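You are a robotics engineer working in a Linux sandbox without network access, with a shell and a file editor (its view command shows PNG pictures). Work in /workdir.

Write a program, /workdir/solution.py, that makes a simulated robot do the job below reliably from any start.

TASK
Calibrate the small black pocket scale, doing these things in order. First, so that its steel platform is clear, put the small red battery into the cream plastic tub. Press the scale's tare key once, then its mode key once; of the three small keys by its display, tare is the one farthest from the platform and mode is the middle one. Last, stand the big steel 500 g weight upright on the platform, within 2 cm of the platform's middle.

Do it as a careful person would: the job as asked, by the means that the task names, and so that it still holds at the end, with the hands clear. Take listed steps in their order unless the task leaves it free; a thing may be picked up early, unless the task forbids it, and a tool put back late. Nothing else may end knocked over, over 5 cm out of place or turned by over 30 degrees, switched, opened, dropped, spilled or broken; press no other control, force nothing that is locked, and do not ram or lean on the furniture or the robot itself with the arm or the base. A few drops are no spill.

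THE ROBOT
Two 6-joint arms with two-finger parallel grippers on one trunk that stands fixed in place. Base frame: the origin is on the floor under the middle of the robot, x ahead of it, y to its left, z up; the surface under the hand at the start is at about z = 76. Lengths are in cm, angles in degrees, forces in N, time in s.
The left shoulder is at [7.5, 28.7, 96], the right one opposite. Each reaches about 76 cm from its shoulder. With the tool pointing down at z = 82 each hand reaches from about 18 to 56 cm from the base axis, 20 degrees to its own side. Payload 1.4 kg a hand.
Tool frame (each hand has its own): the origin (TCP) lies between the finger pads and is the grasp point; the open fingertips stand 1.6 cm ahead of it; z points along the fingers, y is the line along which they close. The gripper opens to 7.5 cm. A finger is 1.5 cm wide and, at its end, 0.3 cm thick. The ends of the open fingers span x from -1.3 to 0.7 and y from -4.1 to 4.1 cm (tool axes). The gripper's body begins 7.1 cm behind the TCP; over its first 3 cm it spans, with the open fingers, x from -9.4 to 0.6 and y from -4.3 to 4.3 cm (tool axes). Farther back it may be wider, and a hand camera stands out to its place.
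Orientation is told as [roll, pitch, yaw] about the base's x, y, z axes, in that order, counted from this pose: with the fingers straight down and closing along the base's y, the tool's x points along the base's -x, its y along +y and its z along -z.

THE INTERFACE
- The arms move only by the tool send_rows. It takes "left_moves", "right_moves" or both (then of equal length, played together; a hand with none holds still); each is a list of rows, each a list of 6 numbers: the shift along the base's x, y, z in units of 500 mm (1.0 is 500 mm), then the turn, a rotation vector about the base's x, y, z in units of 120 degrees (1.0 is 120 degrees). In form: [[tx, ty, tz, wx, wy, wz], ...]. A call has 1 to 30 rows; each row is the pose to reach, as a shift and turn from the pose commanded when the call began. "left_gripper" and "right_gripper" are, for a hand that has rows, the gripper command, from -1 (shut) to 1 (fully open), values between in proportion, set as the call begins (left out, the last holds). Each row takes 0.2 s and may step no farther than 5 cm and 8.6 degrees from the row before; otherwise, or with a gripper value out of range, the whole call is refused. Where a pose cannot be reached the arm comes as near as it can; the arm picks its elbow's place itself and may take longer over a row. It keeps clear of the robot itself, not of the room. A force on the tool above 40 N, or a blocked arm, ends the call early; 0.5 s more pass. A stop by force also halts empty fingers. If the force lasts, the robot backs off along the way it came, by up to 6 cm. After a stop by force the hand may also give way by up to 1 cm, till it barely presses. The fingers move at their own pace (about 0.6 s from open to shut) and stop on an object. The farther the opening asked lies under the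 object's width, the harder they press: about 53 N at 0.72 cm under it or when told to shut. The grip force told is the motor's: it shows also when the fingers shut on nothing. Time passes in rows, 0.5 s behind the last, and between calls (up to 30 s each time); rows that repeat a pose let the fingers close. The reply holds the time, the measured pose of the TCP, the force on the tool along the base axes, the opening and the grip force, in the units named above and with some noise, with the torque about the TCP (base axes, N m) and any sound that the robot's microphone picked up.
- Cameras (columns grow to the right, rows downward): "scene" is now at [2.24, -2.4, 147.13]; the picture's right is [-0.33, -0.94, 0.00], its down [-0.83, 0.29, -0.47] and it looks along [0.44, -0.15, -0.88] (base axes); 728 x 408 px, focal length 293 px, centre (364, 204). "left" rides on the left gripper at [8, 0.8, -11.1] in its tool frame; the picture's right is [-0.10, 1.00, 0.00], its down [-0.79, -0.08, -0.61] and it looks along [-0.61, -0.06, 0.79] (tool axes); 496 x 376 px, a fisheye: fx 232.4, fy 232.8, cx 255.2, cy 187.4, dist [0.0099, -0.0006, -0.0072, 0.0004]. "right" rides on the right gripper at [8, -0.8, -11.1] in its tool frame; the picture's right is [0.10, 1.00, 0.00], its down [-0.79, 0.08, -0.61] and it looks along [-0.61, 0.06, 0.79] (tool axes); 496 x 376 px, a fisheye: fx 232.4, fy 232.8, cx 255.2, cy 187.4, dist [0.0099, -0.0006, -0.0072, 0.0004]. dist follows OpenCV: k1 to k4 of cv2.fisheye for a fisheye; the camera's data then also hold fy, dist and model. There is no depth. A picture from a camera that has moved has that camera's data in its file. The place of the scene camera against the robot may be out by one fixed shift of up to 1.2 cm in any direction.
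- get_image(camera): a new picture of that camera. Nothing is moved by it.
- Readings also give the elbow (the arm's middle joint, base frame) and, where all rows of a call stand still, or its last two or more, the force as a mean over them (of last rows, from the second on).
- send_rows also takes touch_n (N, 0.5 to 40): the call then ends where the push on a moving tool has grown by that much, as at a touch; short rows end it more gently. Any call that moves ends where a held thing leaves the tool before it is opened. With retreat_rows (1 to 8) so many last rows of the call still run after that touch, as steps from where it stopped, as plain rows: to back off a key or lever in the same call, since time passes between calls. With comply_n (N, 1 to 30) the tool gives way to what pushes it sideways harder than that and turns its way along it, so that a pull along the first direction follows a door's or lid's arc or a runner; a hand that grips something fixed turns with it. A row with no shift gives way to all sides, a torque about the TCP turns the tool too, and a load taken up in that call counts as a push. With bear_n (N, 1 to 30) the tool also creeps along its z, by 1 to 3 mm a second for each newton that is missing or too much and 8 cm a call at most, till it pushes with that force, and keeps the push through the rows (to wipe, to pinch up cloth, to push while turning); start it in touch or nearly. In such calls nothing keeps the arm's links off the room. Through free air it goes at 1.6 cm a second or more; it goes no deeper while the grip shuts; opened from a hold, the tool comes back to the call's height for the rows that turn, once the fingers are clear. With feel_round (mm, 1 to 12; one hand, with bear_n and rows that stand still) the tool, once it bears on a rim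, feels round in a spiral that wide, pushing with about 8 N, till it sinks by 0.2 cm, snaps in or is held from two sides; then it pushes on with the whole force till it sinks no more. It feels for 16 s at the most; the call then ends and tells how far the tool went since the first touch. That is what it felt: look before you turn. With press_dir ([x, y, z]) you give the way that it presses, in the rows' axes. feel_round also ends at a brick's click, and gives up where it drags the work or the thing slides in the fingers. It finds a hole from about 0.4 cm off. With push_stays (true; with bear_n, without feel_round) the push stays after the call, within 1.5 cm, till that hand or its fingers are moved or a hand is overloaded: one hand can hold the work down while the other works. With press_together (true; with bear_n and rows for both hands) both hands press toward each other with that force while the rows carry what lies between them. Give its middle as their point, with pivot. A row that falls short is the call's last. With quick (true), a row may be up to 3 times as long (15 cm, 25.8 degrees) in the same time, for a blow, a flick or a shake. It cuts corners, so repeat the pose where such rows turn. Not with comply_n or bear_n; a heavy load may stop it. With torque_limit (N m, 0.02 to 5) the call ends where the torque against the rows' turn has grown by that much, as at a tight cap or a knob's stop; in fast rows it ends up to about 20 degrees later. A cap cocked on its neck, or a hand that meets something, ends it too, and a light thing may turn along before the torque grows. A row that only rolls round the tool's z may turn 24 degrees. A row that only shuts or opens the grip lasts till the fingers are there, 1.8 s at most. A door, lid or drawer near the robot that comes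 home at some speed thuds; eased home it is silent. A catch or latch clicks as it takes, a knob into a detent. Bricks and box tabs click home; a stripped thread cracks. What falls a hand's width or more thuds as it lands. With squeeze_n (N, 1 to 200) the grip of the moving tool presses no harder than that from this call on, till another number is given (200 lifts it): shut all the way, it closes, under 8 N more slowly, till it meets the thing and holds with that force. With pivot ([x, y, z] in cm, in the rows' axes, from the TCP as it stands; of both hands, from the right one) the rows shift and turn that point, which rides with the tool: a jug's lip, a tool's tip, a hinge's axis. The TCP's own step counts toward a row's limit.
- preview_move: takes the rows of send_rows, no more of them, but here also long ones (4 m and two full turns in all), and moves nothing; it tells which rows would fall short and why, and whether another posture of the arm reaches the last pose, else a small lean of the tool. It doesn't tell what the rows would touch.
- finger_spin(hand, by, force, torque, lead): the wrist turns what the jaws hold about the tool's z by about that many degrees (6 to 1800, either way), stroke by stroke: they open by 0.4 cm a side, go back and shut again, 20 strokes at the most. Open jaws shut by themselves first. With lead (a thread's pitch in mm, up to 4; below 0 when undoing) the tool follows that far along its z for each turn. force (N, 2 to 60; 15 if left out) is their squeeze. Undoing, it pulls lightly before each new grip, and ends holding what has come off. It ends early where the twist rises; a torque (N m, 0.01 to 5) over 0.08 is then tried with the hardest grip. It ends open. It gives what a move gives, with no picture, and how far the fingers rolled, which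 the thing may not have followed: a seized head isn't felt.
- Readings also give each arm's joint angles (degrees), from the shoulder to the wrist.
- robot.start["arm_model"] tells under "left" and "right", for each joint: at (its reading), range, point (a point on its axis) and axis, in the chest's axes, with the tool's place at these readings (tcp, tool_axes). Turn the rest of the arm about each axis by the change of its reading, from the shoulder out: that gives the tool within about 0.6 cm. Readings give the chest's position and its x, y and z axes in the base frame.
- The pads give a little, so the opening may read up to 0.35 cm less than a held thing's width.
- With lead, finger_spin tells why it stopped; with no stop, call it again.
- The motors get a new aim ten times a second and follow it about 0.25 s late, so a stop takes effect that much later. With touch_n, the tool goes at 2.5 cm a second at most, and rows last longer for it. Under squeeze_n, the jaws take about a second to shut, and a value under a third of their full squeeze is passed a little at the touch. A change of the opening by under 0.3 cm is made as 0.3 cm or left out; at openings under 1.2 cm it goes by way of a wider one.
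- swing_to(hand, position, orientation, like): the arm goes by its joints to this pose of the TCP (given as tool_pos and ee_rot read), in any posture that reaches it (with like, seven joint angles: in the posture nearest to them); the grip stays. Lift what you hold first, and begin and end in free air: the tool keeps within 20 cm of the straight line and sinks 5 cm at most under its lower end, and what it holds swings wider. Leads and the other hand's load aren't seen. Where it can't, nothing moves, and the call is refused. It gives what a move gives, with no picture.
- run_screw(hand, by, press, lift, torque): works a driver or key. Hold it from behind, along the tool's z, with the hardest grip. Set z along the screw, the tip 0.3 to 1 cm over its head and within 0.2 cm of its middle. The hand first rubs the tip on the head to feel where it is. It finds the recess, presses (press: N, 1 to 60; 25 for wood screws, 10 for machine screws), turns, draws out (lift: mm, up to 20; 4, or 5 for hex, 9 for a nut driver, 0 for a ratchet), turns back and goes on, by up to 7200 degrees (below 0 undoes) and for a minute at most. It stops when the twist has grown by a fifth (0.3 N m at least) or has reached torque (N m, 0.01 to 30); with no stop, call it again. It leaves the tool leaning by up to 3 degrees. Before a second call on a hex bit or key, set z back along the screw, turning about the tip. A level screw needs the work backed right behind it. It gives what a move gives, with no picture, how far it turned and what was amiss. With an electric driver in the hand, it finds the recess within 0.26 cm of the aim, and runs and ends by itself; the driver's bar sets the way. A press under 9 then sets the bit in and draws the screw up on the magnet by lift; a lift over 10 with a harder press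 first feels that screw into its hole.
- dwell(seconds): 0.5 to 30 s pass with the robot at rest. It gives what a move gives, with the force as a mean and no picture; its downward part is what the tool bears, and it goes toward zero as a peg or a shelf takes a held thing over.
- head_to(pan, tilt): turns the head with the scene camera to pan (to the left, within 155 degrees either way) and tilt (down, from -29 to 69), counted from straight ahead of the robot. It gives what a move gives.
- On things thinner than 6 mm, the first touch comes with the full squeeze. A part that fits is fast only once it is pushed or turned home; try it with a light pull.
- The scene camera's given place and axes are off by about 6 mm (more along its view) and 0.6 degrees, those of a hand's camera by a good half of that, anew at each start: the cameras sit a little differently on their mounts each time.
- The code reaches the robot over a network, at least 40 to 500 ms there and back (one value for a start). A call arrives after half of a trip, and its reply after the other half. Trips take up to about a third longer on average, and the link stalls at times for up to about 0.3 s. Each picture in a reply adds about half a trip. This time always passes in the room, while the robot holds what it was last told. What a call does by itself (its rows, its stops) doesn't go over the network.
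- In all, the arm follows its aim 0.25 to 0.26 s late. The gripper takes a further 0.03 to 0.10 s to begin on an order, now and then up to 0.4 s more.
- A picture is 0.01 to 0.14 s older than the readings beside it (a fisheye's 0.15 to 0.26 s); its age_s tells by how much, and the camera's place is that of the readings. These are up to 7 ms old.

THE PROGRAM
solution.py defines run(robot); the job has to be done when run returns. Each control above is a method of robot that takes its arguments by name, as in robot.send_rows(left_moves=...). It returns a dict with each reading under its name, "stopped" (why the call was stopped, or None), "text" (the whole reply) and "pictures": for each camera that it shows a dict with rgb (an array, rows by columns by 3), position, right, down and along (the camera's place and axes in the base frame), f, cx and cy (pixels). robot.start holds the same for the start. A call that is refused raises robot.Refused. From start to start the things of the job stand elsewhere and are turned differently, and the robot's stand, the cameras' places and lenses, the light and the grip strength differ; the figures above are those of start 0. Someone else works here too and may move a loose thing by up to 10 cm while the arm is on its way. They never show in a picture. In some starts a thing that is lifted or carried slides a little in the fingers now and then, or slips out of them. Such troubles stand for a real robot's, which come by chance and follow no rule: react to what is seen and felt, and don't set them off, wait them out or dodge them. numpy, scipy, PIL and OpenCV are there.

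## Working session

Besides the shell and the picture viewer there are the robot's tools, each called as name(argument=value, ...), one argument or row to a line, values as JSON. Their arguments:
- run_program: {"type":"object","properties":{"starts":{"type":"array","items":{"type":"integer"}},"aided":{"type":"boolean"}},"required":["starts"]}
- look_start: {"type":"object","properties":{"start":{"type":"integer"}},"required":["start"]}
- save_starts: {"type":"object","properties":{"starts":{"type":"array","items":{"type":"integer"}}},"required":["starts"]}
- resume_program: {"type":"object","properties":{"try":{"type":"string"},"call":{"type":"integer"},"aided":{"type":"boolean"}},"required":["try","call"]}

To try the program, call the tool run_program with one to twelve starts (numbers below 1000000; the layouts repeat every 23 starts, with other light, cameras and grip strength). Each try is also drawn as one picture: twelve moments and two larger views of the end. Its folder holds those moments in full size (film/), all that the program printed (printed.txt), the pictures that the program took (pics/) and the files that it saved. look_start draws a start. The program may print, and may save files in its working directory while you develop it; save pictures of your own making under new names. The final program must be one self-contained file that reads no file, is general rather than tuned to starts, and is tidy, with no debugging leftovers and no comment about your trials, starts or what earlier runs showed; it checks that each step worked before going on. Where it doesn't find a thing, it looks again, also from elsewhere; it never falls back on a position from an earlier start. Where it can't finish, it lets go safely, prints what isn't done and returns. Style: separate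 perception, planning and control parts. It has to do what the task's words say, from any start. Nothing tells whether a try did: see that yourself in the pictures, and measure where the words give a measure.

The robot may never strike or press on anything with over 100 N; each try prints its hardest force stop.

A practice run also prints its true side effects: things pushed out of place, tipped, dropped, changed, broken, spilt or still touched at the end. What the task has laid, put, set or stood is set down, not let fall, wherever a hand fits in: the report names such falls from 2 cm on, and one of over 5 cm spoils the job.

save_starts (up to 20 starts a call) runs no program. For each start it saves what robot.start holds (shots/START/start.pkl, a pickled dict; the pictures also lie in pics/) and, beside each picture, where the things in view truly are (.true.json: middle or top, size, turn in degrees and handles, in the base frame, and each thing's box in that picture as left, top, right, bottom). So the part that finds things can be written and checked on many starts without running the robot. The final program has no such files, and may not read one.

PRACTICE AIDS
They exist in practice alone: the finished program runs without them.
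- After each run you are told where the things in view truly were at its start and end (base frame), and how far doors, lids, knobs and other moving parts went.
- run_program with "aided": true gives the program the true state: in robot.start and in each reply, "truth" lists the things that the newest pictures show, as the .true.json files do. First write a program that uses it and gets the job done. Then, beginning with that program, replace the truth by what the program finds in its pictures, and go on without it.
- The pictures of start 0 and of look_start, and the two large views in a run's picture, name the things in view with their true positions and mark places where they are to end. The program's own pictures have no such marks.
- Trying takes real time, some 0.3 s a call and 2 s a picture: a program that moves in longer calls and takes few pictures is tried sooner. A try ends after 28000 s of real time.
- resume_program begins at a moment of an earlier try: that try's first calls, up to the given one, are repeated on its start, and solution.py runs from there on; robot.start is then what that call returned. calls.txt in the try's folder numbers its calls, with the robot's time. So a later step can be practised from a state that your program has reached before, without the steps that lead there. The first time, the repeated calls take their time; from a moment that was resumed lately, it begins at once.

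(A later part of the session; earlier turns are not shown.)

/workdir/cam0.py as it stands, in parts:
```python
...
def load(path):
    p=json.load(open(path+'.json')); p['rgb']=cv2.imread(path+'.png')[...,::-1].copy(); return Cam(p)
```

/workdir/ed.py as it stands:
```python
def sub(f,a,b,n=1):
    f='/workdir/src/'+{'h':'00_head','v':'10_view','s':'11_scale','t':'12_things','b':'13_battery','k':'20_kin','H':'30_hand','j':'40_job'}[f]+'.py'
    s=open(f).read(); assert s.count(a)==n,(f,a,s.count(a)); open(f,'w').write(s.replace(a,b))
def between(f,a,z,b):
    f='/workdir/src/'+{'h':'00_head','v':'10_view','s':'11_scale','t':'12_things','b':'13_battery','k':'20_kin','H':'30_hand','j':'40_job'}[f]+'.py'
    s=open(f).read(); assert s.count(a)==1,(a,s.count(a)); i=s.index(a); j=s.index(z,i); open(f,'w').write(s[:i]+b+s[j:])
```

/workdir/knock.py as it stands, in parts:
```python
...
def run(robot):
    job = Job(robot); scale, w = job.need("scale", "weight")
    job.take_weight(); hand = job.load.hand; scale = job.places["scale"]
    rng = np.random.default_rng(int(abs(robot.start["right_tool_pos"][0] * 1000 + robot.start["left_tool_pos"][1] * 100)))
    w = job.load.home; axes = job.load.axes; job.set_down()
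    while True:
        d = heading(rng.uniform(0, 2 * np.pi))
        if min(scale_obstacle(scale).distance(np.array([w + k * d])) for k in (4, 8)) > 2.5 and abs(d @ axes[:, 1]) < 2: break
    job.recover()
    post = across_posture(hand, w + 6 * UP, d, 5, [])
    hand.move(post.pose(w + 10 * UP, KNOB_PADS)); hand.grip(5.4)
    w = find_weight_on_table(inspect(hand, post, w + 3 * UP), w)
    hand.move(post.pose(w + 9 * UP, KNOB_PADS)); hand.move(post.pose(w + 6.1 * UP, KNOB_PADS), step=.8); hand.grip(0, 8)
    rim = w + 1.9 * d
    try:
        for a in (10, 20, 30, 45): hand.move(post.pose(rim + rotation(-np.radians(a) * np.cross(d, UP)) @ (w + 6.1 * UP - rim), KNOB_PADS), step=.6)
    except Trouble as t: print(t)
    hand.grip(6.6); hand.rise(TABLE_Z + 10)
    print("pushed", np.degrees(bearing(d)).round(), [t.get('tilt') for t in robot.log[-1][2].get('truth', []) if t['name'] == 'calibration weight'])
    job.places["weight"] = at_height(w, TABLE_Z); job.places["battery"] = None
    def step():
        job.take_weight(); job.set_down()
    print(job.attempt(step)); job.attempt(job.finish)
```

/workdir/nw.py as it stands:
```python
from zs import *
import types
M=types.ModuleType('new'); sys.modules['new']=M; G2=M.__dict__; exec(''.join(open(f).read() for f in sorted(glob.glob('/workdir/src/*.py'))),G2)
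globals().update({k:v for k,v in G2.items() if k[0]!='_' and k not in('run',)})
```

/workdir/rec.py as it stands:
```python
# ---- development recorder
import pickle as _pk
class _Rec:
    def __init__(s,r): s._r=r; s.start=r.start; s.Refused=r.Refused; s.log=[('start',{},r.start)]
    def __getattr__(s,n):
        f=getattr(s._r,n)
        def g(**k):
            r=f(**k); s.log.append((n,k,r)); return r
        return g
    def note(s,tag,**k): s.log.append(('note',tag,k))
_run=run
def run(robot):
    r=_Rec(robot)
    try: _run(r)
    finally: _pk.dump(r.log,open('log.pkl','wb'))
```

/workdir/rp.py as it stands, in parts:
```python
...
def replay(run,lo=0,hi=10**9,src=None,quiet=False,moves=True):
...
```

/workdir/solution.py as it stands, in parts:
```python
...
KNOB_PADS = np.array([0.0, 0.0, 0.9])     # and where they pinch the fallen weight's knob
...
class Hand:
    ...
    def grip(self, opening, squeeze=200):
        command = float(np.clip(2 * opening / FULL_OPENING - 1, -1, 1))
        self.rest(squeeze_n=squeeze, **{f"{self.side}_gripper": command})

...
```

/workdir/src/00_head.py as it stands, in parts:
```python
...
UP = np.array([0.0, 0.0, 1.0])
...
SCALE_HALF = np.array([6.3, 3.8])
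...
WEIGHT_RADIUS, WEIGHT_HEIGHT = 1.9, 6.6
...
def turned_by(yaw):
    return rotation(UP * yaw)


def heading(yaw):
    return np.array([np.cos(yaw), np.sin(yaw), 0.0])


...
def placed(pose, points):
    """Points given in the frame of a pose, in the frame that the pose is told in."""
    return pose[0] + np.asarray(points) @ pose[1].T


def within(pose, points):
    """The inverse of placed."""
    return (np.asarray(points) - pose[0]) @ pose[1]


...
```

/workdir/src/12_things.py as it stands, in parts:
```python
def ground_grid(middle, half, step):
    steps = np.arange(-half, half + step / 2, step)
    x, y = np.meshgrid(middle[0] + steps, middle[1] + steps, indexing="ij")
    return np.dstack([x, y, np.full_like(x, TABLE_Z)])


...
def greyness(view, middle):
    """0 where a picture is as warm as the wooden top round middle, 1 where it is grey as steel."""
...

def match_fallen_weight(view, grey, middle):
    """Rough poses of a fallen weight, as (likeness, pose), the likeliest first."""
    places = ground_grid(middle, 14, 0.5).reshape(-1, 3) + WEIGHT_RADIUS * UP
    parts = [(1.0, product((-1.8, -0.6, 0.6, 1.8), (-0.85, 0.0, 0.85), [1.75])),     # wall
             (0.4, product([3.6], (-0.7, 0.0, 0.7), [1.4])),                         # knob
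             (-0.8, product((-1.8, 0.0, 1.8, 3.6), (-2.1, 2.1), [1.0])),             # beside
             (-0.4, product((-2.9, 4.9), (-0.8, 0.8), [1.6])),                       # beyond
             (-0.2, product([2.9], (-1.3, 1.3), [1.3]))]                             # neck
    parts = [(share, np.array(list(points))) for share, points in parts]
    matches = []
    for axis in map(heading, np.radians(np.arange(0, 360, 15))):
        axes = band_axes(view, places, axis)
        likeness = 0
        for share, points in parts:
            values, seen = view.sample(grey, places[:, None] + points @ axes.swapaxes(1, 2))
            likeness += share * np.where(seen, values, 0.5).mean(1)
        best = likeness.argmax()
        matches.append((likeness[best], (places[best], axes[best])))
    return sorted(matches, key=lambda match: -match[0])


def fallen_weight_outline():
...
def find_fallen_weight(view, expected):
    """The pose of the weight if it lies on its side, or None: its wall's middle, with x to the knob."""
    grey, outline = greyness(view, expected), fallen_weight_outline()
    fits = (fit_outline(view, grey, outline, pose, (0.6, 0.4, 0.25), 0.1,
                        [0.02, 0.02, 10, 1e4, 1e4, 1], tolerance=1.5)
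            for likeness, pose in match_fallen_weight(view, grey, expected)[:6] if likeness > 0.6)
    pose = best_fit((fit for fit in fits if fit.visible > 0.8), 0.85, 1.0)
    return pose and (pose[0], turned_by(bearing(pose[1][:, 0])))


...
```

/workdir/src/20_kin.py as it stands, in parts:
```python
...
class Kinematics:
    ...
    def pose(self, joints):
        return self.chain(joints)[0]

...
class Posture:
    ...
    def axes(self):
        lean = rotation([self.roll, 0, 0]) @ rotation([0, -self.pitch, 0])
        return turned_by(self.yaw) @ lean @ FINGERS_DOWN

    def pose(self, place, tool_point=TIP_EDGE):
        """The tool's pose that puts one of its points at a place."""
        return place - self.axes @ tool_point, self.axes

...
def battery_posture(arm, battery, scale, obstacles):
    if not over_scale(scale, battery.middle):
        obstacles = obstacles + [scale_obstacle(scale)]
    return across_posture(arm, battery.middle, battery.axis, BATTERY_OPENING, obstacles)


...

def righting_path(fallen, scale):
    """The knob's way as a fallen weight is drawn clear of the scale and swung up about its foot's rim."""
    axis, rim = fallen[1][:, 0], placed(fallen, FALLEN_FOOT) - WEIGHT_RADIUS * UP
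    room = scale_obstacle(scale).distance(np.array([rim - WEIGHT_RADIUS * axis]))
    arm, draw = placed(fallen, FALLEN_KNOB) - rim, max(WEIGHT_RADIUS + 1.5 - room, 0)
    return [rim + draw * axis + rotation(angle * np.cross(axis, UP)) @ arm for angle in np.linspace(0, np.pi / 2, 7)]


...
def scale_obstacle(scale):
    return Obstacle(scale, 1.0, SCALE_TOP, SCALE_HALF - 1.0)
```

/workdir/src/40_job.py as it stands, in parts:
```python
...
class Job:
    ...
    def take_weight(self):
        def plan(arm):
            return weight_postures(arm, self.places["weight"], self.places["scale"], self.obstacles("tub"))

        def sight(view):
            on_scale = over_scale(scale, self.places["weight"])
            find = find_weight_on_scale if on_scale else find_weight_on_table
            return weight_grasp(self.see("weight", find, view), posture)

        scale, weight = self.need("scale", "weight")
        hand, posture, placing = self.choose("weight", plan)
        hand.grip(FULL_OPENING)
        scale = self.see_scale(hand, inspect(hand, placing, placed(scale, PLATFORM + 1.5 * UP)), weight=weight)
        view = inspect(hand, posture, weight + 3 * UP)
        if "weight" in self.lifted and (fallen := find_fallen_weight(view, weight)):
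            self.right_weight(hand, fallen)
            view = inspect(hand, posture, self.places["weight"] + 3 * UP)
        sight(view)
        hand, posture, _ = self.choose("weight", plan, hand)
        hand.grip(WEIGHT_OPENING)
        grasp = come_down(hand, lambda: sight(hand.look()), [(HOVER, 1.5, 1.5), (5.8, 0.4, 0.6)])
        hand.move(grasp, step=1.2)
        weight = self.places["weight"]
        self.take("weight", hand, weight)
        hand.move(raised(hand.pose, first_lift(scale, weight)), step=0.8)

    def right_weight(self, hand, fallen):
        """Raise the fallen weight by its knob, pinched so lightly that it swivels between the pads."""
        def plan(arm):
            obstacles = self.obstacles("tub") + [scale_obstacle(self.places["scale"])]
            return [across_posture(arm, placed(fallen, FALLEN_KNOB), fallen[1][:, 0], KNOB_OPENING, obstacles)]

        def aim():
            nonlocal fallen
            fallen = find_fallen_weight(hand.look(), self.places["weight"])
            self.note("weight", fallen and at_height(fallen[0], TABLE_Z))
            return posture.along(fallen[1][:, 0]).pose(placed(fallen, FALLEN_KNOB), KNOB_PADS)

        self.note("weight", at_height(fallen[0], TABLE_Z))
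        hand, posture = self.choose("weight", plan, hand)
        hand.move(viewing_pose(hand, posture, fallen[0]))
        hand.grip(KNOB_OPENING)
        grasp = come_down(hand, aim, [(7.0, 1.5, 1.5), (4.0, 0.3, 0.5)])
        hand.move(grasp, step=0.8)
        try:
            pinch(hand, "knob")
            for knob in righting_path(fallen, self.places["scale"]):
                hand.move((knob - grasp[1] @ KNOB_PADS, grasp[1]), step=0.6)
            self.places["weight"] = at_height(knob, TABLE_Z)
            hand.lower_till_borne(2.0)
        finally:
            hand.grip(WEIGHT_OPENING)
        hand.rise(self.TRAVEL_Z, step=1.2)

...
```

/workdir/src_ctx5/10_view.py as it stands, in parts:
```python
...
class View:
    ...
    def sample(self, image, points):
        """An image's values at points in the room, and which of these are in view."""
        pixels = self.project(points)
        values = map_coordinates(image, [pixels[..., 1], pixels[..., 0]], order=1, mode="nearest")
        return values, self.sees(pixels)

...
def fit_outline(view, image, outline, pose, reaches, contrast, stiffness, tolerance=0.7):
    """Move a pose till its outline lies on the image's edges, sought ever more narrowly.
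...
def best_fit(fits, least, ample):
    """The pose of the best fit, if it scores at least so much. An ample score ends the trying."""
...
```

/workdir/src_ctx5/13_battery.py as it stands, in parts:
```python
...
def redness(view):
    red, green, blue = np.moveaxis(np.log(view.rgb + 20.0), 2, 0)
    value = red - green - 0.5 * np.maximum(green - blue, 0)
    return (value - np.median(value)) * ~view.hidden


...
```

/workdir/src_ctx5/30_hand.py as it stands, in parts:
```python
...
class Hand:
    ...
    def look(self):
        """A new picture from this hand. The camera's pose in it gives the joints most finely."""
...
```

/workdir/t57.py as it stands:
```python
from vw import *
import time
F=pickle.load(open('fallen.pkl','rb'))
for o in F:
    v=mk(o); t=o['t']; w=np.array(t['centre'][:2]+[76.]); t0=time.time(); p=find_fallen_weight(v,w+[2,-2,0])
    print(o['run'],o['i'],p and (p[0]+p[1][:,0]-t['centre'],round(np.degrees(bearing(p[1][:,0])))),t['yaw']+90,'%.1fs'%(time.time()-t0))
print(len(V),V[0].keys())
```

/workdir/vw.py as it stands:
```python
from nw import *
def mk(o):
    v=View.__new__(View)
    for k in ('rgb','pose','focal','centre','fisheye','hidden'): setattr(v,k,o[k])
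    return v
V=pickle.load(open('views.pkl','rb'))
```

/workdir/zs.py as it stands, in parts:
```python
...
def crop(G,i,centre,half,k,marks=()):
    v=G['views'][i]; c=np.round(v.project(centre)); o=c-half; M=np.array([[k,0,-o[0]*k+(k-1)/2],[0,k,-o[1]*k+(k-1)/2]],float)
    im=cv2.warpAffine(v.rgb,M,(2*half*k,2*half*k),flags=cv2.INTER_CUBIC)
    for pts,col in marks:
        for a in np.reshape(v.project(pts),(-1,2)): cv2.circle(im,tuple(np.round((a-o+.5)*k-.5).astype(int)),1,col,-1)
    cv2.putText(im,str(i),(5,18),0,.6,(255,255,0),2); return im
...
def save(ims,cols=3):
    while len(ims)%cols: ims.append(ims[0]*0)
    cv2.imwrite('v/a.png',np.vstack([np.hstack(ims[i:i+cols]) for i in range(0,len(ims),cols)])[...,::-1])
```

run_program(
  starts=[14,18,12,4],
  aided=true,
)

```text
start 14: the program ran to its end; ended at 159 s after 76 calls; force stops 0; side effects: none; picture: runs/024_start14/film.png
truly, at the start (base frame, cm): battery middle [45.1, 2.0, 78.6], turned -177.0 degrees; spent battery tub middle [38.2, 15.3, 79.0], turned 18.0 degrees; calibration weight middle [50.5, -18.8, 79.3], turned 152.0 degrees; pocket scale platform top [49.9, 0.0, 78.1], turned -90.0 degrees; pocket scale middle [48.5, 0.0, 77.1], turned -90.0 degrees; weighing dish middle [60.5, 27.5, 77.1], turned -90.0 degrees; tester slider middle [59.4, -33.7, 77.7], slid to 0.0 (shut 0.0, open 2.0)
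truly, at the end (base frame, cm): battery middle [45.1, 2.0, 78.6], turned -177.0 degrees; spent battery tub middle [38.2, 15.3, 79.0], turned 18.0 degrees; calibration weight middle [45.9, -8.0, 79.3], turned 149.0 degrees; pocket scale platform top [49.9, 0.0, 78.1], turned -90.0 degrees; tester slider middle [59.4, -33.7, 77.7], slid to 0.0 (shut 0.0, open 2.0); weighing dish middle [60.5, 27.5, 77.1], turned -90.0 degrees; battery tester middle [61.6, -37.0, 77.0], turned -90.0 degrees
truly, parts that move: tester slider slides from 0 (shut) to 20 (open) mm: 0 at the start, 0 to 0 on the way, 0 at the end; right work table drawer slides from 0 (shut) to 661 (open) mm: 0 at the start, 0 to 0 on the way, 0 at the end; tare key slides from 0 (shut) to 1 (open) mm: -0 at the start, -0 to -0 on the way, -0 at the end; mode key slides from 0 (shut) to 1 (open) mm: -0 at the start, -0 to -0 on the way, -0 at the end; power key slides from 0 (shut) to 1 (open) mm: -0 at the start, -0 to -0 on the way, -0 at the end; case hook turns from 0 (shut) to 70 (open) degrees: 0 at the start, 0 to 0 on the way, 0 at the end
pushed 153.0 [0]
Trouble: the weight is lost from sight.
Trouble: the weight is not where it was last seen.
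True

start 18: the program ran to its end; ended at 128 s after 83 calls; force stops 0; side effects: none; picture: runs/024_start18/film.png
truly, at the start (base frame, cm): battery middle [41.5, 2.7, 78.6], turned -17.0 degrees; spent battery tub middle [37.8, 10.4, 79.0], turned 172.0 degrees; calibration weight middle [45.0, -21.0, 79.3], turned 13.0 degrees; pocket scale platform top [44.9, 0.0, 78.1], turned -90.0 degrees; pocket scale middle [43.5, 0.0, 77.1], turned -90.0 degrees; weighing dish middle [55.5, 27.5, 77.1], turned -90.0 degrees; tester slider middle [54.4, -33.7, 77.7], slid to 0.0 (shut 0.0, open 2.0); battery tester middle [56.6, -37.0, 77.0], turned -90.0 degrees
truly, at the end (base frame, cm): battery middle [41.5, 2.7, 78.6], turned -17.0 degrees; spent battery tub middle [37.8, 10.4, 79.0], turned 172.0 degrees; calibration weight middle [45.2, -15.8, 79.3], turned 5.0 degrees; pocket scale platform top [44.9, 0.0, 78.1], turned -90.0 degrees; tester slider middle [54.4, -33.7, 77.7], slid to 0.0 (shut 0.0, open 2.0); weighing dish middle [55.5, 27.5, 77.1], turned -90.0 degrees; battery tester middle [56.6, -37.0, 77.0], turned -90.0 degrees; wash bowl middle [40.0, -65.5, 78.8], turned -90.0 degrees; pocket scale middle [43.5, 0.0, 77.1], turned -90.0 degrees; teaspoon middle [60.0, 47.0, 76.7], turned -82.0 degrees
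truly, parts that move: tester slider slides from 0 (shut) to 20 (open) mm: 0 at the start, 0 to 0 on the way, 0 at the end; right work table drawer slides from 0 (shut) to 661 (open) mm: 0 at the start, 0 to 0 on the way, 0 at the end; left work table drawer slides from 0 (shut) to 661 (open) mm: 0 at the start, 0 to 0 on the way, 0 at the end; tare key slides from 0 (shut) to 1 (open) mm: -0 at the start, -0 to -0 on the way, -0 at the end; mode key slides from 0 (shut) to 1 (open) mm: -0 at the start, -0 to -0 on the way, -0 at the end; power key slides from 0 (shut) to 1 (open) mm: -0 at the start, -0 to -0 on the way, -0 at the end; case hook turns from 0 (shut) to 70 (open) degrees: 0 at the start, 0 to 0 on the way, 0 at the end; weight case lid turns from 0 (shut) to 92 (open) degrees: -0 at the start, -0 to -0 on the way, -0 at the end
pushed -47.0 [0]
Trouble: the thing under the hand has been moved.
True

start 12: the program ran to its end; ended at 312 s after 104 calls; force stops 0; side effects: weight tipped; picture: runs/024_start12/film.png
truly, at the start (base frame, cm): battery middle [43.9, -2.2, 78.5], turned 62.0 degrees; spent battery tub middle [49.6, 16.2, 79.0], turned 20.0 degrees; calibration weight middle [54.0, -28.7, 79.3], turned -79.0 degrees; pocket scale platform top [49.9, -5.0, 78.1], turned -90.0 degrees; pocket scale middle [48.5, -5.0, 77.1], turned -90.0 degrees; tester slider middle [59.4, -38.7, 77.7], slid to 0.0 (shut 0.0, open 2.0); weighing dish middle [60.5, 22.5, 77.1], turned -90.0 degrees
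truly, at the end (base frame, cm): battery middle [43.9, -2.2, 78.5], turned 62.0 degrees; spent battery tub middle [49.6, 16.2, 79.0], turned 20.0 degrees; calibration weight middle [53.0, -34.4, 77.9], turned -7.0 degrees; pocket scale platform top [49.9, -5.0, 78.1], turned -90.0 degrees; tester slider middle [59.4, -38.7, 77.7], slid to 0.0 (shut 0.0, open 2.0); pocket scale middle [48.5, -5.0, 77.1], turned -90.0 degrees; weighing dish middle [60.5, 22.5, 77.1], turned -90.0 degrees; battery tester middle [61.6, -42.0, 77.0], turned -90.0 degrees
truly, parts that move: tester slider slides from 0 (shut) to 20 (open) mm: 0 at the start, 0 to 0 on the way, 0 at the end; right work table drawer slides from 0 (shut) to 661 (open) mm: 0 at the start, 0 to 0 on the way, 0 at the end; tare key slides from 0 (shut) to 1 (open) mm: -0 at the start, -0 to -0 on the way, -0 at the end; mode key slides from 0 (shut) to 1 (open) mm: -0 at the start, -0 to -0 on the way, -0 at the end; power key slides from 0 (shut) to 1 (open) mm: -0 at the start, -0 to -0 on the way, -0 at the end; case hook turns from 0 (shut) to 70 (open) degrees: 0 at the start, 0 to 0 on the way, 0 at the end; weight case lid turns from 0 (shut) to 92 (open) degrees: -0 at the start, -0 to -0 on the way, -0 at the end; left work table drawer slides from 0 (shut) to 661 (open) mm: 0 at the start, 0 to 0 on the way, 0 at the end
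pushed -88.0 [90]
Trouble: the thing under the hand has been moved.
Trouble: the weight is lost from sight.
Trouble: the weight is lost from sight.
Trouble: the weight is lost from sight.
Trouble: the weight is lost from sight.
Trouble: the weight is lost from sight.
Trouble: the weight is lost from sight.
Trouble: the weight is lost from sight.
False

start 4: the program ran to its end; ended at 165 s after 239 calls; force stops 0; side effects: none; picture: runs/024_start4/film.png
truly, at the start (base frame, cm): battery middle [31.9, -25.9, 78.6], turned -61.0 degrees; spent battery tub middle [42.1, -9.3, 79.0], turned -25.0 degrees; calibration weight middle [24.0, -44.0, 79.3], turned 144.0 degrees; pocket scale platform top [35.3, -28.2, 78.1], turned -135.0 degrees; pocket scale middle [34.3, -27.2, 77.1], turned -135.0 degrees; tester slider middle [18.2, -58.8, 77.7], slid to 0.0 (shut 0.0, open 2.0); woven mat middle [50.2, -46.0, 76.1], its own corners [[54.8, -18.0, 76.1], [22.3, -50.6, 76.1], [45.6, -73.9, 76.1], [78.1, -41.4, 76.1]], 100% lying open; battery tester middle [17.4, -62.6, 77.0], turned -135.0 degrees
truly, at the end (base frame, cm): battery middle [31.9, -25.9, 78.6], turned -61.0 degrees; spent battery tub middle [42.1, -9.3, 79.0], turned -25.0 degrees; calibration weight middle [25.6, -41.2, 79.3], turned 147.0 degrees; pocket scale platform top [35.3, -28.2, 78.1], turned -135.0 degrees; pocket scale middle [34.3, -27.2, 77.1], turned -135.0 degrees; tester slider middle [18.2, -58.8, 77.7], slid to 0.0 (shut 0.0, open 2.0); woven mat middle [50.2, -46.0, 76.1], its own corners [[54.8, -18.0, 76.1], [22.3, -50.6, 76.1], [45.6, -73.9, 76.1], [78.1, -41.4, 76.1]], 100% lying open; battery tester middle [17.4, -62.6, 77.0], turned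 -135.0 degrees
truly, parts that move: tester slider slides from 0 (shut) to 20 (open) mm: 0 at the start, 0 to 0 on the way, 0 at the end; left work table drawer slides from 0 (shut) to 661 (open) mm: 0 at the start, 0 to 0 on the way, 0 at the end; tare key slides from 0 (shut) to 1 (open) mm: -0 at the start, -0 to -0 on the way, -0 at the end; mode key slides from 0 (shut) to 1 (open) mm: -0 at the start, -0 to -0 on the way, -0 at the end; power key slides from 0 (shut) to 1 (open) mm: -0 at the start, -0 to -0 on the way, -0 at the end; right work table drawer slides from 0 (shut) to 661 (open) mm: 0 at the start, 0 to 0 on the way, 0 at the end; case hook turns from 0 (shut) to 70 (open) degrees: 0 at the start, 0 to 0 on the way, 0 at the end; weight case lid turns from 0 (shut) to 92 (open) degrees: -0 at the start, -0 to -0 on the way, -0 at the end
pushed 73.0 [0]
True
```

```bash
cd /workdir; ls runs | tail -5; python rp.py 024_start12 2>&1 | cut -c1-150 | sed -n '18,75p'
```

```text
023_start14
024_start12
024_start14
024_start18
024_start4
19 r move [ 52.16 -29.12  77.79] err [-0.27 -0.09 -0.83]
20 r move [ 52.18 -29.08  77.74] err [0.02 0.04 0.41]
21   bear 3.43 [ 51.79 -29.06  77.42]
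22   grip 6.6 6.56
23 r move [ 52.91 -29.03  85.57] err [0.55 0.02 0.57]
24 r move [ 53.02 -28.59  84.91] err [-0.14  0.03  0.05]
25   grip 5.4 5.36
26 r move [ 53.25 -25.95  87.68] err [ 0.29  0.08 -0.02]
27    weight_on_table (n2 s0.93 v0.98) [ 52.06 -28.85  75.77] rel [ -1.07  -2.9  -11.75]
28 r move [ 52.09 -28.5   83.99] err [-0.07 -0.04  0.06]
29 r move [ 52.19 -28.45  81.41] err [ 0.02 -0.    0.38]
30   grip 0 3.42
31 r move [ 52.15 -28.72  81.4 ] err [-0.06  0.77  0.12]
32 r move [ 52.36 -30.31  81.36] err [0.11 0.31 0.04]
33 r move [ 52.44 -31.33  81.51] err [0.15 0.37 0.34]
34 r move [ 52.21 -35.57  80.46] err [-0.14 -2.14 -0.12]
35   grip 6.6 6.6
36 r move [ 52.1  -35.19  85.34] err [-0.18  0.36 -0.66]
36 >> pushed -88.0 [90]
37   grip 7.5 7.5
38 r move [45.97 -5.12 88.97] err [0.15 0.11 0.37]
39    scale (n1 s0.87 v1.00) [47.49 -5.09 76.  ] tilt 0.1 edge-tare [ 3.1   1.97 10.93]
40 r move [ 49.2  -28.73  87.96] err [ 0.13  0.2  -0.04]
42 r move [ 51.97 -31.    86.96] err [-0.12 -0.01  0.07]
43   grip 5.4 5.39
45 r move [ 51.56 -36.78  83.94] err [-0.01 -0.06 -0.11]
46 >> Trouble: the thing under the hand has been moved.
47 r move [ 51.62 -36.82  84.68] err [ 0.09 -0.03 -0.32]
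48   grip 7.5 7.5
49 r move [45.9  -5.18 88.84] err [ 0.11 -0.02  0.24]
50    scale (n1 s0.90 v1.00) [47.37 -5.18 76.  ] tilt 0.4 edge-tare [ 3.1   1.9  10.75]
51 r move [ 57.91 -38.57  88.05] err [0.05 0.2  0.05]
53 r move [ 60.98 -39.86  86.89] err [ 0.05 -0.01  0.01]
54   grip 5.4 5.39
55 >> Trouble: the weight is lost from sight.
56   grip 7.5 7.5
57 r move [46.11 -5.05 88.67] err [ 0.19 -0.11  0.07]
58    scale (n1 s0.91 v1.00) [47.47 -4.95 76.06] tilt 0.2 edge-tare [ 3.18  1.85 10.55]
59 r move [ 58.14 -42.15  88.06] err [0.   0.03 0.05]
61 r move [ 60.78 -40.24  86.52] err [-0.07 -0.   -0.35]
62   grip 5.4 5.39
63 >> Trouble: the weight is lost from sight.
64   grip 7.5 7.5
65 r move [46.03 -4.84 88.7 ] err [0.01 0.01 0.1 ]
66    scale (n1 s0.89 v1.00) [47.64 -4.86 75.97] tilt 0.1 edge-tare [ 2.97  2.03 10.64]
67 r move [ 58.07 -42.5   87.93] err [ 0.    0.05 -0.07]
69 r move [ 60.71 -40.23  86.92] err [-0.11  0.01  0.05]
70   grip 5.4 5.39
71 >> Trouble: the weight is lost from sight.
72   grip 7.5 7.5
73 r move [46.23 -4.98 88.45] err [ 0.16 -0.07 -0.15]
74    scale (n1 s0.88 v1.00) [47.67 -4.85 75.96] tilt 0.3 edge-tare [ 3.15  1.97 10.43]
75 r move [ 58.12 -42.34  88.09] err [0.09 0.21 0.09]
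77 r move [ 60.5  -40.34  86.84] err [-0.22 -0.01 -0.03]
78   grip 5.4 5.39
79 >> Trouble: the weight is lost from sight.
80   grip 7.5 7.5
81 r move [46.16 -5.   88.81] err [0.17 0.03 0.21]
```

```bash
cd /workdir; python rp.py 024_start14 2>&1 | cut -c1-150 | sed -n '18,70p'
```

```text
19 r move [ 50.03 -19.35  78.19] err [-0.22 -0.17 -0.42]
20 r move [ 50.15 -19.32  78.2 ] err [0.11 0.03 0.45]
21   bear 3.43 [ 49.66 -19.48  77.61]
22   grip 6.6 6.66
23 r move [ 50.64 -19.22  85.18] err [0.27 0.1  0.18]
24 r move [ 50.65 -19.03  85.05] err [0.07 0.03 0.4 ]
25   grip 5.4 5.45
26 r move [ 48.06 -17.93  87.33] err [-0.07 -0.1  -0.21]
27    weight_on_table (n1 s0.89 v1.00) [ 50.1  -19.44  75.36] rel [  2.02  -1.54 -12.  ]
28 r move [ 49.95 -19.21  83.59] err [0.09 0.11 0.12]
29 r move [ 49.77 -19.39  80.57] err [-0.08 -0.07 -0.  ]
30   grip 0 3.37
31 r move [ 49.53 -19.12  80.68] err [ 0.61 -0.3  -0.12]
32 r move [ 47.87 -18.29  80.7 ] err [-0.01  0.03 -0.15]
33 r move [ 46.98 -17.79  80.67] err [ 0.06  0.02 -0.03]
34 r move [ 46.04 -17.31  80.69] err [ 0.48 -0.21  0.57]
35   grip 6.6 6.57
36 r move [ 45.03 -17.07  85.73] err [-0.22  0.   -0.27]
36 >> pushed 153.0 [0]
37   grip 7.5 7.47
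38 r move [47.1  -0.81 88.75] err [-0.04  0.22  0.15]
39    scale (n1 s0.89 v1.00) [48.65 -0.22 76.03] tilt 0.2 edge-tare [ 3.13  1.32 10.68]
40 r move [ 46.96 -20.1   87.77] err [-0.22  0.04 -0.23]
41    weight_on_table (n8 s0.89 v1.00) [ 46.46 -17.8   75.64] rel [ -0.52   2.3  -12.15]
43   grip 6.6 6.57
44    weight_on_table (n1 s0.86 v1.00) [ 46.71 -17.75  75.33] rel [ -0.35   2.33 -12.47]
45 r move [ 46.19 -17.99  85.8 ] err [ 0.   -0.08  0.27]
46    weight_on_table (n66 s0.45 v1.00) None rel None
46 >> Trouble: the weight is lost from sight.
48   grip 7.5 7.47
49 r move [47.13 -1.11 88.49] err [ 0.08 -0.07 -0.11]
50    scale (n1 s0.88 v1.00) [48.51 -0.23 76.01] tilt 0.1 edge-tare [ 3.22  1.07 10.42]
51 r move [ 43.71 -18.48  87.28] err [-0.13  0.15 -0.05]
52    weight_on_table (n72 s0.53 v1.00) None rel None
52 >> Trouble: the weight is not where it was last seen.
53 r move [ 25.52 -31.95  99.38] err [0.05 0.05 0.05]
55    battery [45.39  1.85 78.6 ] 4 0.5
56   grip 7.5 7.47
57 r move [47.18 -1.14 88.73] err [ 0.11 -0.09  0.13]
58    scale (n1 s0.88 v1.00) [48.56 -0.25 75.96] tilt 0.2 edge-tare [ 3.21  1.01 10.75]
59 r move [ 46.49 -10.78  87.61] err [-0.   -0.03 -0.39]
60    weight_on_table (n40 s0.90 v1.00) [46.41 -7.41 75.77] rel [ -0.08   3.37 -11.84]
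61   grip 6.6 6.57
62    weight_on_table (n34 s0.88 v1.00) [46.42 -7.45 75.94] rel [  0.08   3.3  -11.66]
63 r move [46.33 -8.25 86.14] err [-0.08 -0.23 -0.  ]
64    weight_on_table (n41 s0.80 v1.00) [46.4  -7.26 75.8 ] rel [  0.11   0.98 -10.34]
65 r move [46.57 -7.7  82.92] err [0.16 0.1  0.12]
66    weight_on_table (n40 s0.68 v1.00) [46.47 -7.37 75.9 ] rel [-0.1   0.31 -7.02]
67 r move [46.44 -7.84 77.08] err [-0.01  0.08 -0.02]
68   grip 0.0 3.74
69   bear -4.9 [46.46 -7.88 77.16]
70 r move [46.42 -7.89 80.48] err [-0.03 -0.   -0.48]
71 r move [46.26 -8.11 80.19] err [-0.14 -0.21  0.16]
```

```bash
cd /workdir; cat > t59.py <<'E'
from vw import *
G=replay('024_start12',quiet=True); L=G['R'].log
F=pickle.load(open('fallen.pkl','rb')); F=[f for f in F if f['run']!='024_start12']
ims=[]
for i,v in G['views'].items():
    t=[t for t in L[i][2].get('truth',[]) if t['name']=='calibration weight']
    if t and t[0].get('tilt',0)>80 and i<70 and v.pose[0][1]<-15:
        t=t[0]; F.append(dict(run='024_start12',i=i,t=t,**{k:getattr(v,k) for k in ('rgb','pose','focal','centre','fisheye','hidden')}))
        w=np.array(t['centre'][:2]+[76.]); g=greyness(v,w); m=match_fallen_weight(v,g,w)[:6]
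        fits=[fit_outline(v,g,fallen_weight_outline(),p,(0.6,0.4,0.25),0.1,[0.02,0.02,10,1e4,1e4,1],tolerance=1.5) for l,p in m]
        print(i,[(round(l,2),round(f.score,2),f.pose[0][:2].round(0).tolist()) for (l,p),f in zip(m,fits)])
        b=max(fits,key=lambda f:f.score)
        ims.append(crop({'views':{i:v}},i,w+[3,-3,1],90,2,[(placed(b.pose,fallen_weight_outline().points),(255,0,0))]))
save(ims[:6],3); pickle.dump(F,open('fallen.pkl','wb'))
E
python t59.py
```

```text
41 [(np.float64(1.18), np.float64(0.55), [60.0, -40.0]), (np.float64(1.16), np.float64(0.92), [52.0, -34.0]), (np.float64(1.04), np.float64(0.66), [60.0, -42.0]), (np.float64(0.95), np.float64(0.58), [61.0, -42.0]), (np.float64(0.94), np.float64(0.95), [52.0, -34.0]), (np.float64(0.93), np.float64(0.87), [52.0, -36.0])]
44 [(np.float64(1.05), np.float64(0.97), [52.0, -33.0]), (np.float64(0.97), np.float64(0.97), [61.0, -39.0]), (np.float64(0.94), np.float64(0.97), [52.0, -33.0]), (np.float64(0.88), np.float64(0.82), [52.0, -35.0]), (np.float64(0.83), np.float64(0.96), [61.0, -41.0]), (np.float64(0.8), np.float64(0.96), [61.0, -41.0])]
46 [(np.float64(1.12), np.float64(0.87), [61.0, -39.0]), (np.float64(1.1), np.float64(0.89), [61.0, -39.0]), (np.float64(1.04), np.float64(0.87), [61.0, -39.0]), (np.float64(1.02), np.float64(0.79), [61.0, -41.0]), (np.float64(1.0), np.float64(0.82), [61.0, -41.0]), (np.float64(0.98), np.float64(0.79), [61.0, -41.0])]
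52 [(np.float64(1.17), np.float64(0.92), [61.0, -41.0]), (np.float64(1.16), np.float64(0.92), [61.0, -41.0]), (np.float64(1.11), np.float64(0.97), [61.0, -43.0]), (np.float64(1.08), np.float64(0.97), [61.0, -43.0]), (np.float64(1.05), np.float64(0.95), [61.0, -43.0]), (np.float64(0.99), np.float64(0.89), [61.0, -41.0])]
55 [(np.float64(1.03), np.float64(0.63), [62.0, -42.0]), (np.float64(1.03), np.float64(0.63), [62.0, -40.0]), (np.float64(0.98), np.float64(0.63), [62.0, -42.0]), (np.float64(0.92), np.float64(0.63), [61.0, -40.0]), (np.float64(0.86), np.float64(0.61), [62.0, -40.0]), (np.float64(0.79), np.float64(0.53), [62.0, -42.0])]
60 [(np.float64(1.11), np.float64(0.97), [61.0, -42.0]), (np.float64(1.11), np.float64(1.0), [61.0, -43.0]), (np.float64(1.11), np.float64(0.97), [61.0, -42.0]), (np.float64(1.05), np.float64(1.0), [61.0, -43.0]), (np.float64(0.97), np.float64(1.0), [61.0, -43.0]), (np.float64(0.92), np.float64(0.97), [61.0, -42.0])]
63 [(np.float64(1.01), np.float64(0.66), [62.0, -40.0]), (np.float64(1.01), np.float64(0.53), [62.0, -42.0]), (np.float64(0.85), np.float64(0.66), [62.0, -42.0]), (np.float64(0.82), np.float64(0.68), [61.0, -40.0]), (np.float64(0.82), np.float64(0.63), [62.0, -40.0]), (np.float64(0.73), np.float64(0.68), [62.0, -42.0])]
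68 [(np.float64(1.12), np.float64(0.97), [61.0, -43.0]), (np.float64(1.11), np.float64(0.95), [61.0, -42.0]), (np.float64(1.1), np.float64(0.95), [61.0, -42.0]), (np.float64(1.02), np.float64(0.97), [61.0, -43.0]), (np.float64(0.97), np.float64(0.95), [61.0, -43.0]), (np.float64(0.89), np.float64(0.92), [61.0, -42.0])]
```

View /workdir/v/a.png

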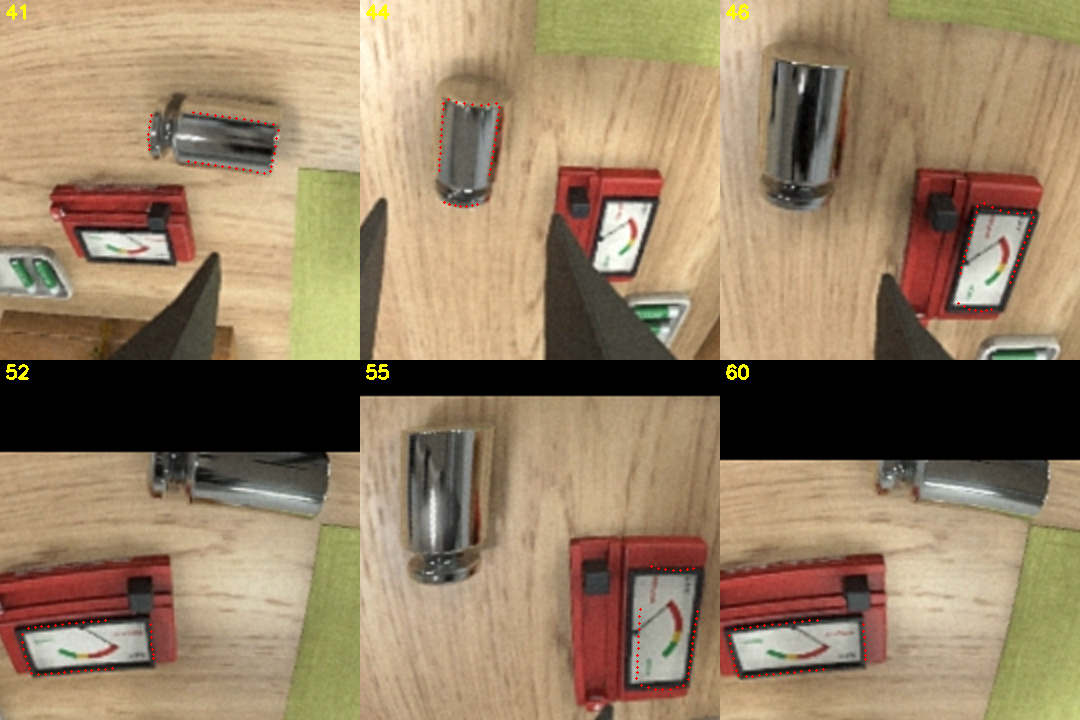

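```bash
cd /workdir; cat > /tmp/e.py <<'E'
from ed import *
between('t','def find_fallen_weight','    fits = (','''def find_fallen_weight(view, expected):
    """The pose of the weight if it lies on its side, or None: its wall's middle, with x to the knob.

    Red counts as grey here, so that a pale dial in a red case doesn't pass for the grey band.
    """
    grey = np.maximum(greyness(view, expected), np.clip(5 * gaussian_filter(redness(view), 0.6) - 0.5, 0, 1))
    outline = fallen_weight_outline()
''')
E
python /tmp/e.py; python t57.py | cut -c1-100
cat > t58.py <<'E'
from vw import *
rng=np.random.default_rng(1); sc=[]
G2['_bf']=G2['best_fit']
def bf(fits,least,ample):
    l=list(fits); sc.append(max([f.score for f in l],default=0)); return G2['_bf'](l,least,ample)
G2['best_fit']=bf
for o in V:
    if not o['asked'] or not o['truth']: continue
    c=o['truth']['centre']
    for a in (-0.8,-1.6,0.2):
        r=find_fallen_weight(mk(o),np.array(c[:2]+[76.])+12*heading(a))
        if sc[-1]>.78: print(o['run'],o['i'],o['asked'],round(sc[-1],2),r and r[0],c)
print(len(sc),np.percentile(sc,[50,90,99,100]))
E
timeout 500 python t58.py
```

```text
020_start14 17 (array([-0.16, -0.14, -0.02]), 159) 157.0 0.9s
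020_start14 19 (array([ 0.41, -0.47, -0.05]), 159) 157.0 0.8s
020_start14 21 (array([-0.21,  0.12, -0.02]), 159) 157.0 0.6s
020_start14 23 (array([-0.23, -0.31,  0.  ]), 158) 157.0 0.7s
020_start14 25 (array([-0.05, -0.7 , -0.06]), 160) 157.0 1.0s
020_start14 27 (array([-0.21,  0.28, -0.04]), 159) 157.0 0.8s
020_start1 17 (array([ 0.07, -0.8 , -0.01]), -149) 214.0 1.3s
020_start1 19 (array([ 0.17, -0.91, -0.02]), -152) 214.0 1.1s
020_start1 22 (array([ 0.39, -0.38, -0.01]), -148) 214.0 0.8s
020_start1 24 (array([-0.25, -0.73, -0.  ]), -148) 214.0 1.2s
020_start1 26 None 214.0 1.2s
020_start1 28 (array([ 0.21, -0.47, -0.  ]), -147) 214.0 1.2s
019_start49 95 (array([ 13.16, -17.34,   0.01]), -97) -10.0 1.1s
019_start49 111 (array([-1.24, -1.19, -0.03]), 162) -10.0 1.1s
024_start12 41 (array([-1.32, -0.58, -0.02]), -96) 83.0 1.0s
024_start12 44 (array([-1.23,  0.1 , -0.01]), -95) 83.0 1.1s
024_start12 46 (array([-1.56, -0.21, -0.  ]), -95) 83.0 0.9s
024_start12 52 None 83.0 0.9s
024_start12 55 (array([-1.13, -0.61, -0.03]), -95) 83.0 1.1s
024_start12 60 None 83.0 1.1s
024_start12 63 (array([-0.95, -0.54, -0.06]), -95) 83.0 1.2s
024_start12 68 None 83.0 0.8s
698 dict_keys(['run', 'i', 'rgb', 'pose', 'focal', 'centre', 'fisheye', 'hidden', 'w', 'asked', 'tru
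012_start0 125 True 0.84 None [28.6, -17.4, 79.3]
012_start0 127 True 0.84 None [28.6, -17.4, 79.3]
012_start0 129 True 0.84 None [28.6, -17.4, 79.3]
012_start0 131 True 0.82 None [28.6, -17.4, 79.3]
012_start3 110 True 0.87 [ 53.69 -38.76  77.9 ] [43.9, -25.7, 79.3]
012_start3 112 True 0.84 None [43.9, -25.7, 79.3]
012_start3 116 True 0.79 None [43.9, -25.7, 79.3]
012_start3 116 True 0.82 None [43.9, -25.7, 79.3]
012_start3 116 True 0.84 None [43.9, -25.7, 79.3]
012_start5 106 True 0.79 None [33.1, -12.8, 79.3]
012_start5 108 True 0.82 None [33.1, -12.8, 79.3]
014_start4 113 True 0.82 None [24.0, -44.0, 79.3]
014_start7 122 True 0.87 [ 50.24 -38.11  77.91] [45.2, -18.2, 79.3]
014_start7 122 True 0.84 None [45.2, -18.2, 79.3]
014_start7 125 True 0.87 [ 50.27 -38.11  77.91] [45.2, -18.2, 79.3]
014_start7 127 True 0.87 [ 50.44 -37.75  77.91] [45.2, -18.2, 79.3]
014_start7 129 True 0.82 None [45.2, -18.2, 79.3]
014_start8 80 True 0.87 [ 54.16 -36.23  77.91] [41.3, -12.8, 79.3]
014_start8 80 True 0.84 None [41.3, -12.8, 79.3]
014_start8 83 True 0.82 None [41.3, -12.8, 79.3]
014_start8 83 True 0.84 None [41.3, -12.8, 79.3]
014_start8 85 True 0.87 [ 54.52 -36.07  77.91] [41.3, -12.8, 79.3]
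014_start8 85 True 0.87 [ 54.53 -36.04  77.91] [41.3, -12.8, 79.3]
014_start8 87 True 0.79 None [41.3, -12.8, 79.3]
016_start10 107 True 0.79 None [39.4, -32.1, 79.3]
016_start4 105 True 0.82 None [24.0, -44.0, 79.3]
016_start9 67 True 0.84 None [46.3, -17.3, 79.3]
016_start9 67 True 0.84 None [46.3, -17.3, 79.3]
016_start9 69 True 0.84 None [46.3, -17.3, 79.3]
016_start9 69 True 0.84 None [46.3, -17.3, 79.3]
016_start9 71 True 0.84 None [46.3, -17.3, 79.3]
016_start9 71 True 0.84 None [46.3, -17.3, 79.3]
016_start9 73 True 0.84 None [46.3, -17.3, 79.3]
016_start9 73 True 0.82 None [46.3, -17.3, 79.3]
016_start9 75 True 0.88 [45.6  -4.78 77.96] [46.3, -17.3, 79.3]
189 [0.63 0.84 0.87 0.88]
```

```bash
cd /workdir; cat > /tmp/e.py <<'E'
from ed import *
between('t','def match_fallen_weight','    parts = [(1.0','''def match_fallen_weight(view, scale, middle):
    """Rough poses of a weight fallen beside the scale, as (likeness, pose), the likeliest first."""
    places = ground_grid(middle, 14, 0.5).reshape(-1, 3) + WEIGHT_RADIUS * UP
    places = places[(abs(within(scale, places)[:, :2]) > SCALE_HALF + 0.5).any(1)]
    grey, red = greyness(view, middle), 1.0 * (gaussian_filter(redness(view), 0.6) > 0.25)
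''')
sub('t','''            values, seen = view.sample(grey, places[:, None] + points @ axes.swapaxes(1, 2))
            likeness += share * np.where(seen, values, 0.5).mean(1)
''','''            image = share * grey - 2 * abs(share) * red
            values, seen = view.sample(image, places[:, None] + points @ axes.swapaxes(1, 2))
            likeness += np.where(seen, values, share / 2).mean(1)
''')
between('t','def find_fallen_weight','    return pose and (pose[0], turned','''def find_fallen_weight(view, scale, expected):
    """The pose of the weight if it lies on its side, or None: its wall's middle, with x to the knob."""
    image, outline = greyness(view, expected), fallen_weight_outline()
    fits = (fit_outline(view, image, outline, pose, (0.6, 0.4, 0.25), 0.1,
                        [0.02, 0.02, 10, 1e4, 1e4, 1], tolerance=1.5)
            for likeness, pose in match_fallen_weight(view, scale, expected)[:6] if likeness > 0.7)
    pose = best_fit((fit for fit in fits if fit.visible > 0.8), 0.86, 1.0)
''')
sub('j','find_fallen_weight(view, weight)','find_fallen_weight(view, scale, weight)')
sub('j','find_fallen_weight(hand.look(), self.places["weight"])','find_fallen_weight(hand.look(), scale, self.places["weight"])')
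sub('j','self.right_weight(hand, fallen)','self.right_weight(hand, scale, fallen)')
sub('j','def right_weight(self, hand, fallen)','def right_weight(self, hand, scale, fallen)')
sub('j','[scale_obstacle(self.places["scale"])]','[scale_obstacle(scale)]')
sub('j','righting_path(fallen, self.places["scale"])','righting_path(fallen, scale)')
E
python /tmp/e.py
sed -i 's/find_fallen_weight(v,w/find_fallen_weight(v,(np.array([0,0,76.]),np.eye(3)),w/' t57.py; python t57.py | cut -c1-100
python - <<'E'
s=open('/workdir/t58.py').read()
s=s.replace("find_fallen_weight(mk(o),","find_fallen_weight(mk(o),(np.array((o['scale']['centre'][:2] if o['scale'] else [0,0])+[76.]),turned_by(np.radians(o['scale']['yaw']+90) if o['scale'] else 0)),").replace("(-0.8,-1.6,0.2)","(-0.8,-1.6,0.2,1.5)")
open('/workdir/t58.py','w').write(s)
E
timeout 500 python t58.py
```

```text
020_start14 17 (array([-0.16, -0.14, -0.02]), 159) 157.0 0.7s
020_start14 19 (array([ 0.41, -0.47, -0.05]), 159) 157.0 0.6s
020_start14 21 (array([-0.21,  0.12, -0.02]), 159) 157.0 0.5s
020_start14 23 (array([-0.23, -0.31,  0.  ]), 158) 157.0 0.8s
020_start14 25 (array([-0.05, -0.7 , -0.06]), 160) 157.0 1.0s
020_start14 27 (array([-0.21,  0.28, -0.04]), 159) 157.0 0.8s
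020_start1 17 (array([ 0.07, -0.8 , -0.01]), -149) 214.0 0.8s
020_start1 19 (array([ 0.17, -0.91, -0.02]), -152) 214.0 0.6s
020_start1 22 (array([ 0.39, -0.38, -0.01]), -148) 214.0 0.6s
020_start1 24 (array([-0.25, -0.73, -0.  ]), -148) 214.0 0.8s
020_start1 26 None 214.0 0.6s
020_start1 28 (array([ 0.21, -0.47, -0.  ]), -147) 214.0 0.7s
019_start49 95 (array([-1.24,  0.25, -0.02]), 163) -10.0 0.5s
019_start49 111 (array([-1.24, -1.19, -0.03]), 162) -10.0 0.6s
024_start12 41 (array([-1.31, -0.58, -0.02]), -96) 83.0 0.7s
024_start12 44 (array([-1.22,  0.09, -0.01]), -95) 83.0 0.7s
024_start12 46 (array([-1.56, -0.21, -0.  ]), -95) 83.0 0.8s
024_start12 52 None 83.0 0.8s
024_start12 55 (array([-1.13, -0.6 , -0.03]), -96) 83.0 0.7s
024_start12 60 None 83.0 0.6s
024_start12 63 (array([-0.95, -0.52, -0.05]), -95) 83.0 0.6s
024_start12 68 None 83.0 0.6s
698 dict_keys(['run', 'i', 'rgb', 'pose', 'focal', 'centre', 'fisheye', 'hidden', 'w', 'asked', 'tru
012_start3 116 True 0.79 None [43.9, -25.7, 79.3]
012_start3 116 True 0.82 None [43.9, -25.7, 79.3]
012_start5 112 True 0.84 None [33.1, -12.8, 79.3]
012_start5 114 True 0.87 [ 49.13 -35.42  77.91] [33.1, -12.8, 79.3]
016_start9 75 True 0.88 [ 59.57 -41.89  77.91] [46.3, -17.3, 79.3]
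016_start9 75 True 0.88 [45.6  -4.78 77.96] [46.3, -17.3, 79.3]
016_start9 75 True 0.85 None [46.3, -17.3, 79.3]
252 [0.38 0.61 0.86 0.88]
```

```bash
cd /workdir; cat > t60.py <<'E'
from vw import *
ims=[]
def go(o,sc,w):
    v=mk(o); g=greyness(v,w); m=match_fallen_weight(v,sc,w)[:6]
    fits=[(l,fit_outline(v,g,fallen_weight_outline(),p,(0.6,0.4,0.25),0.1,[0.02,0.02,10,1e4,1e4,1],tolerance=1.5)) for l,p in m]
    l,b=max(fits,key=lambda f:f[1].score); print(o['run'],o['i'],'l%.2f s%.2f d%.0f'%(l,b.score,np.linalg.norm(v.pose[0]-b.pose[0])),end=' | ')
    return crop({'views':{0:v}},0,b.pose[0],60,2,[(placed(b.pose,fallen_weight_outline().points),(255,0,0))])
for o in V:
    for r,i,a in (('012_start5',114,-.8),('016_start9',75,-.8),('016_start9',75,1.5),('012_start3',116,-.8)):
        if (o['run'],o['i'])==(r,i):
            sc=(np.array((o['scale']['centre'][:2] if o['scale'] else [0,0])+[76.]),turned_by(np.radians(o['scale']['yaw']+90) if o['scale'] else 0))
            ims.append(go(o,sc,np.array(o['truth']['centre'][:2]+[76.])+12*heading(a))); print(bool(o['scale']))
for o in pickle.load(open('fallen.pkl','rb')): go(o,(np.array([0,0,76.]),np.eye(3)),np.array(o['t']['centre'][:2]+[76.]))
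save(ims,4)
E
python t60.py
```

```text
012_start3 116 l1.00 s0.79 d36 | True
012_start5 114 l0.72 s0.87 d33 | True
016_start9 75 l0.92 s0.55 d22 | True
016_start9 75 l0.94 s0.85 d22 | True
020_start14 17 l0.94 s0.97 d24 | 020_start14 19 l0.97 s1.00 d23 | 020_start14 21 l1.12 s1.00 d24 | 020_start14 23 l1.05 s1.00 d22 | 020_start14 25 l0.80 s0.97 d20 | 020_start14 27 l1.05 s1.00 d22 | 020_start1 17 l1.14 s0.97 d24 | 020_start1 19 l1.20 s0.97 d24 | 020_start1 22 l0.86 s1.00 d24 | 020_start1 24 l0.98 s0.95 d23 | 020_start1 26 l0.90 s0.84 d21 | 020_start1 28 l1.07 s0.97 d22 | 019_start49 95 l0.77 s0.97 d20 | 019_start49 111 l0.90 s0.97 d24 | 024_start12 41 l0.94 s0.95 d25 | 024_start12 44 l1.05 s0.97 d24 | 024_start12 46 l1.02 s0.97 d19 | 024_start12 52 l0.57 s0.88 d20 | 024_start12 55 l0.72 s0.97 d21 | 024_start12 60 l0.56 s0.77 d20 | 024_start12 63 l0.80 s0.92 d21 | 024_start12 68 l0.56 s0.87 d20 | 
```

View /workdir/v/a.png

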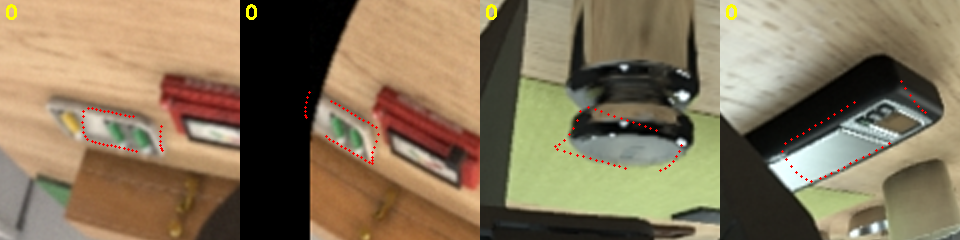

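```bash
cd /workdir; python - <<'E'
from ed import *
sub('t','fit.visible > 0.8), 0.86, 1.0)','fit.visible > 0.8), 0.9, 1.0)')
s=open('knock.py').read()
s=s.replace("@ (w + 6.1 * UP - rim), KNOB_PADS), step=.6)","@ (w + 6.1 * UP - rim) - 1.3 * UP, KNOB_PADS), step=.6)").replace("hand.grip(0, 8)","hand.grip(0, 14)").replace("(10, 20, 30, 45)","(0, 10, 20, 30, 42, 55)")
open('knock.py','w').write(s)
E
cat src/*.py knock.py rec.py > solution.py
```

```text
(no output)
```

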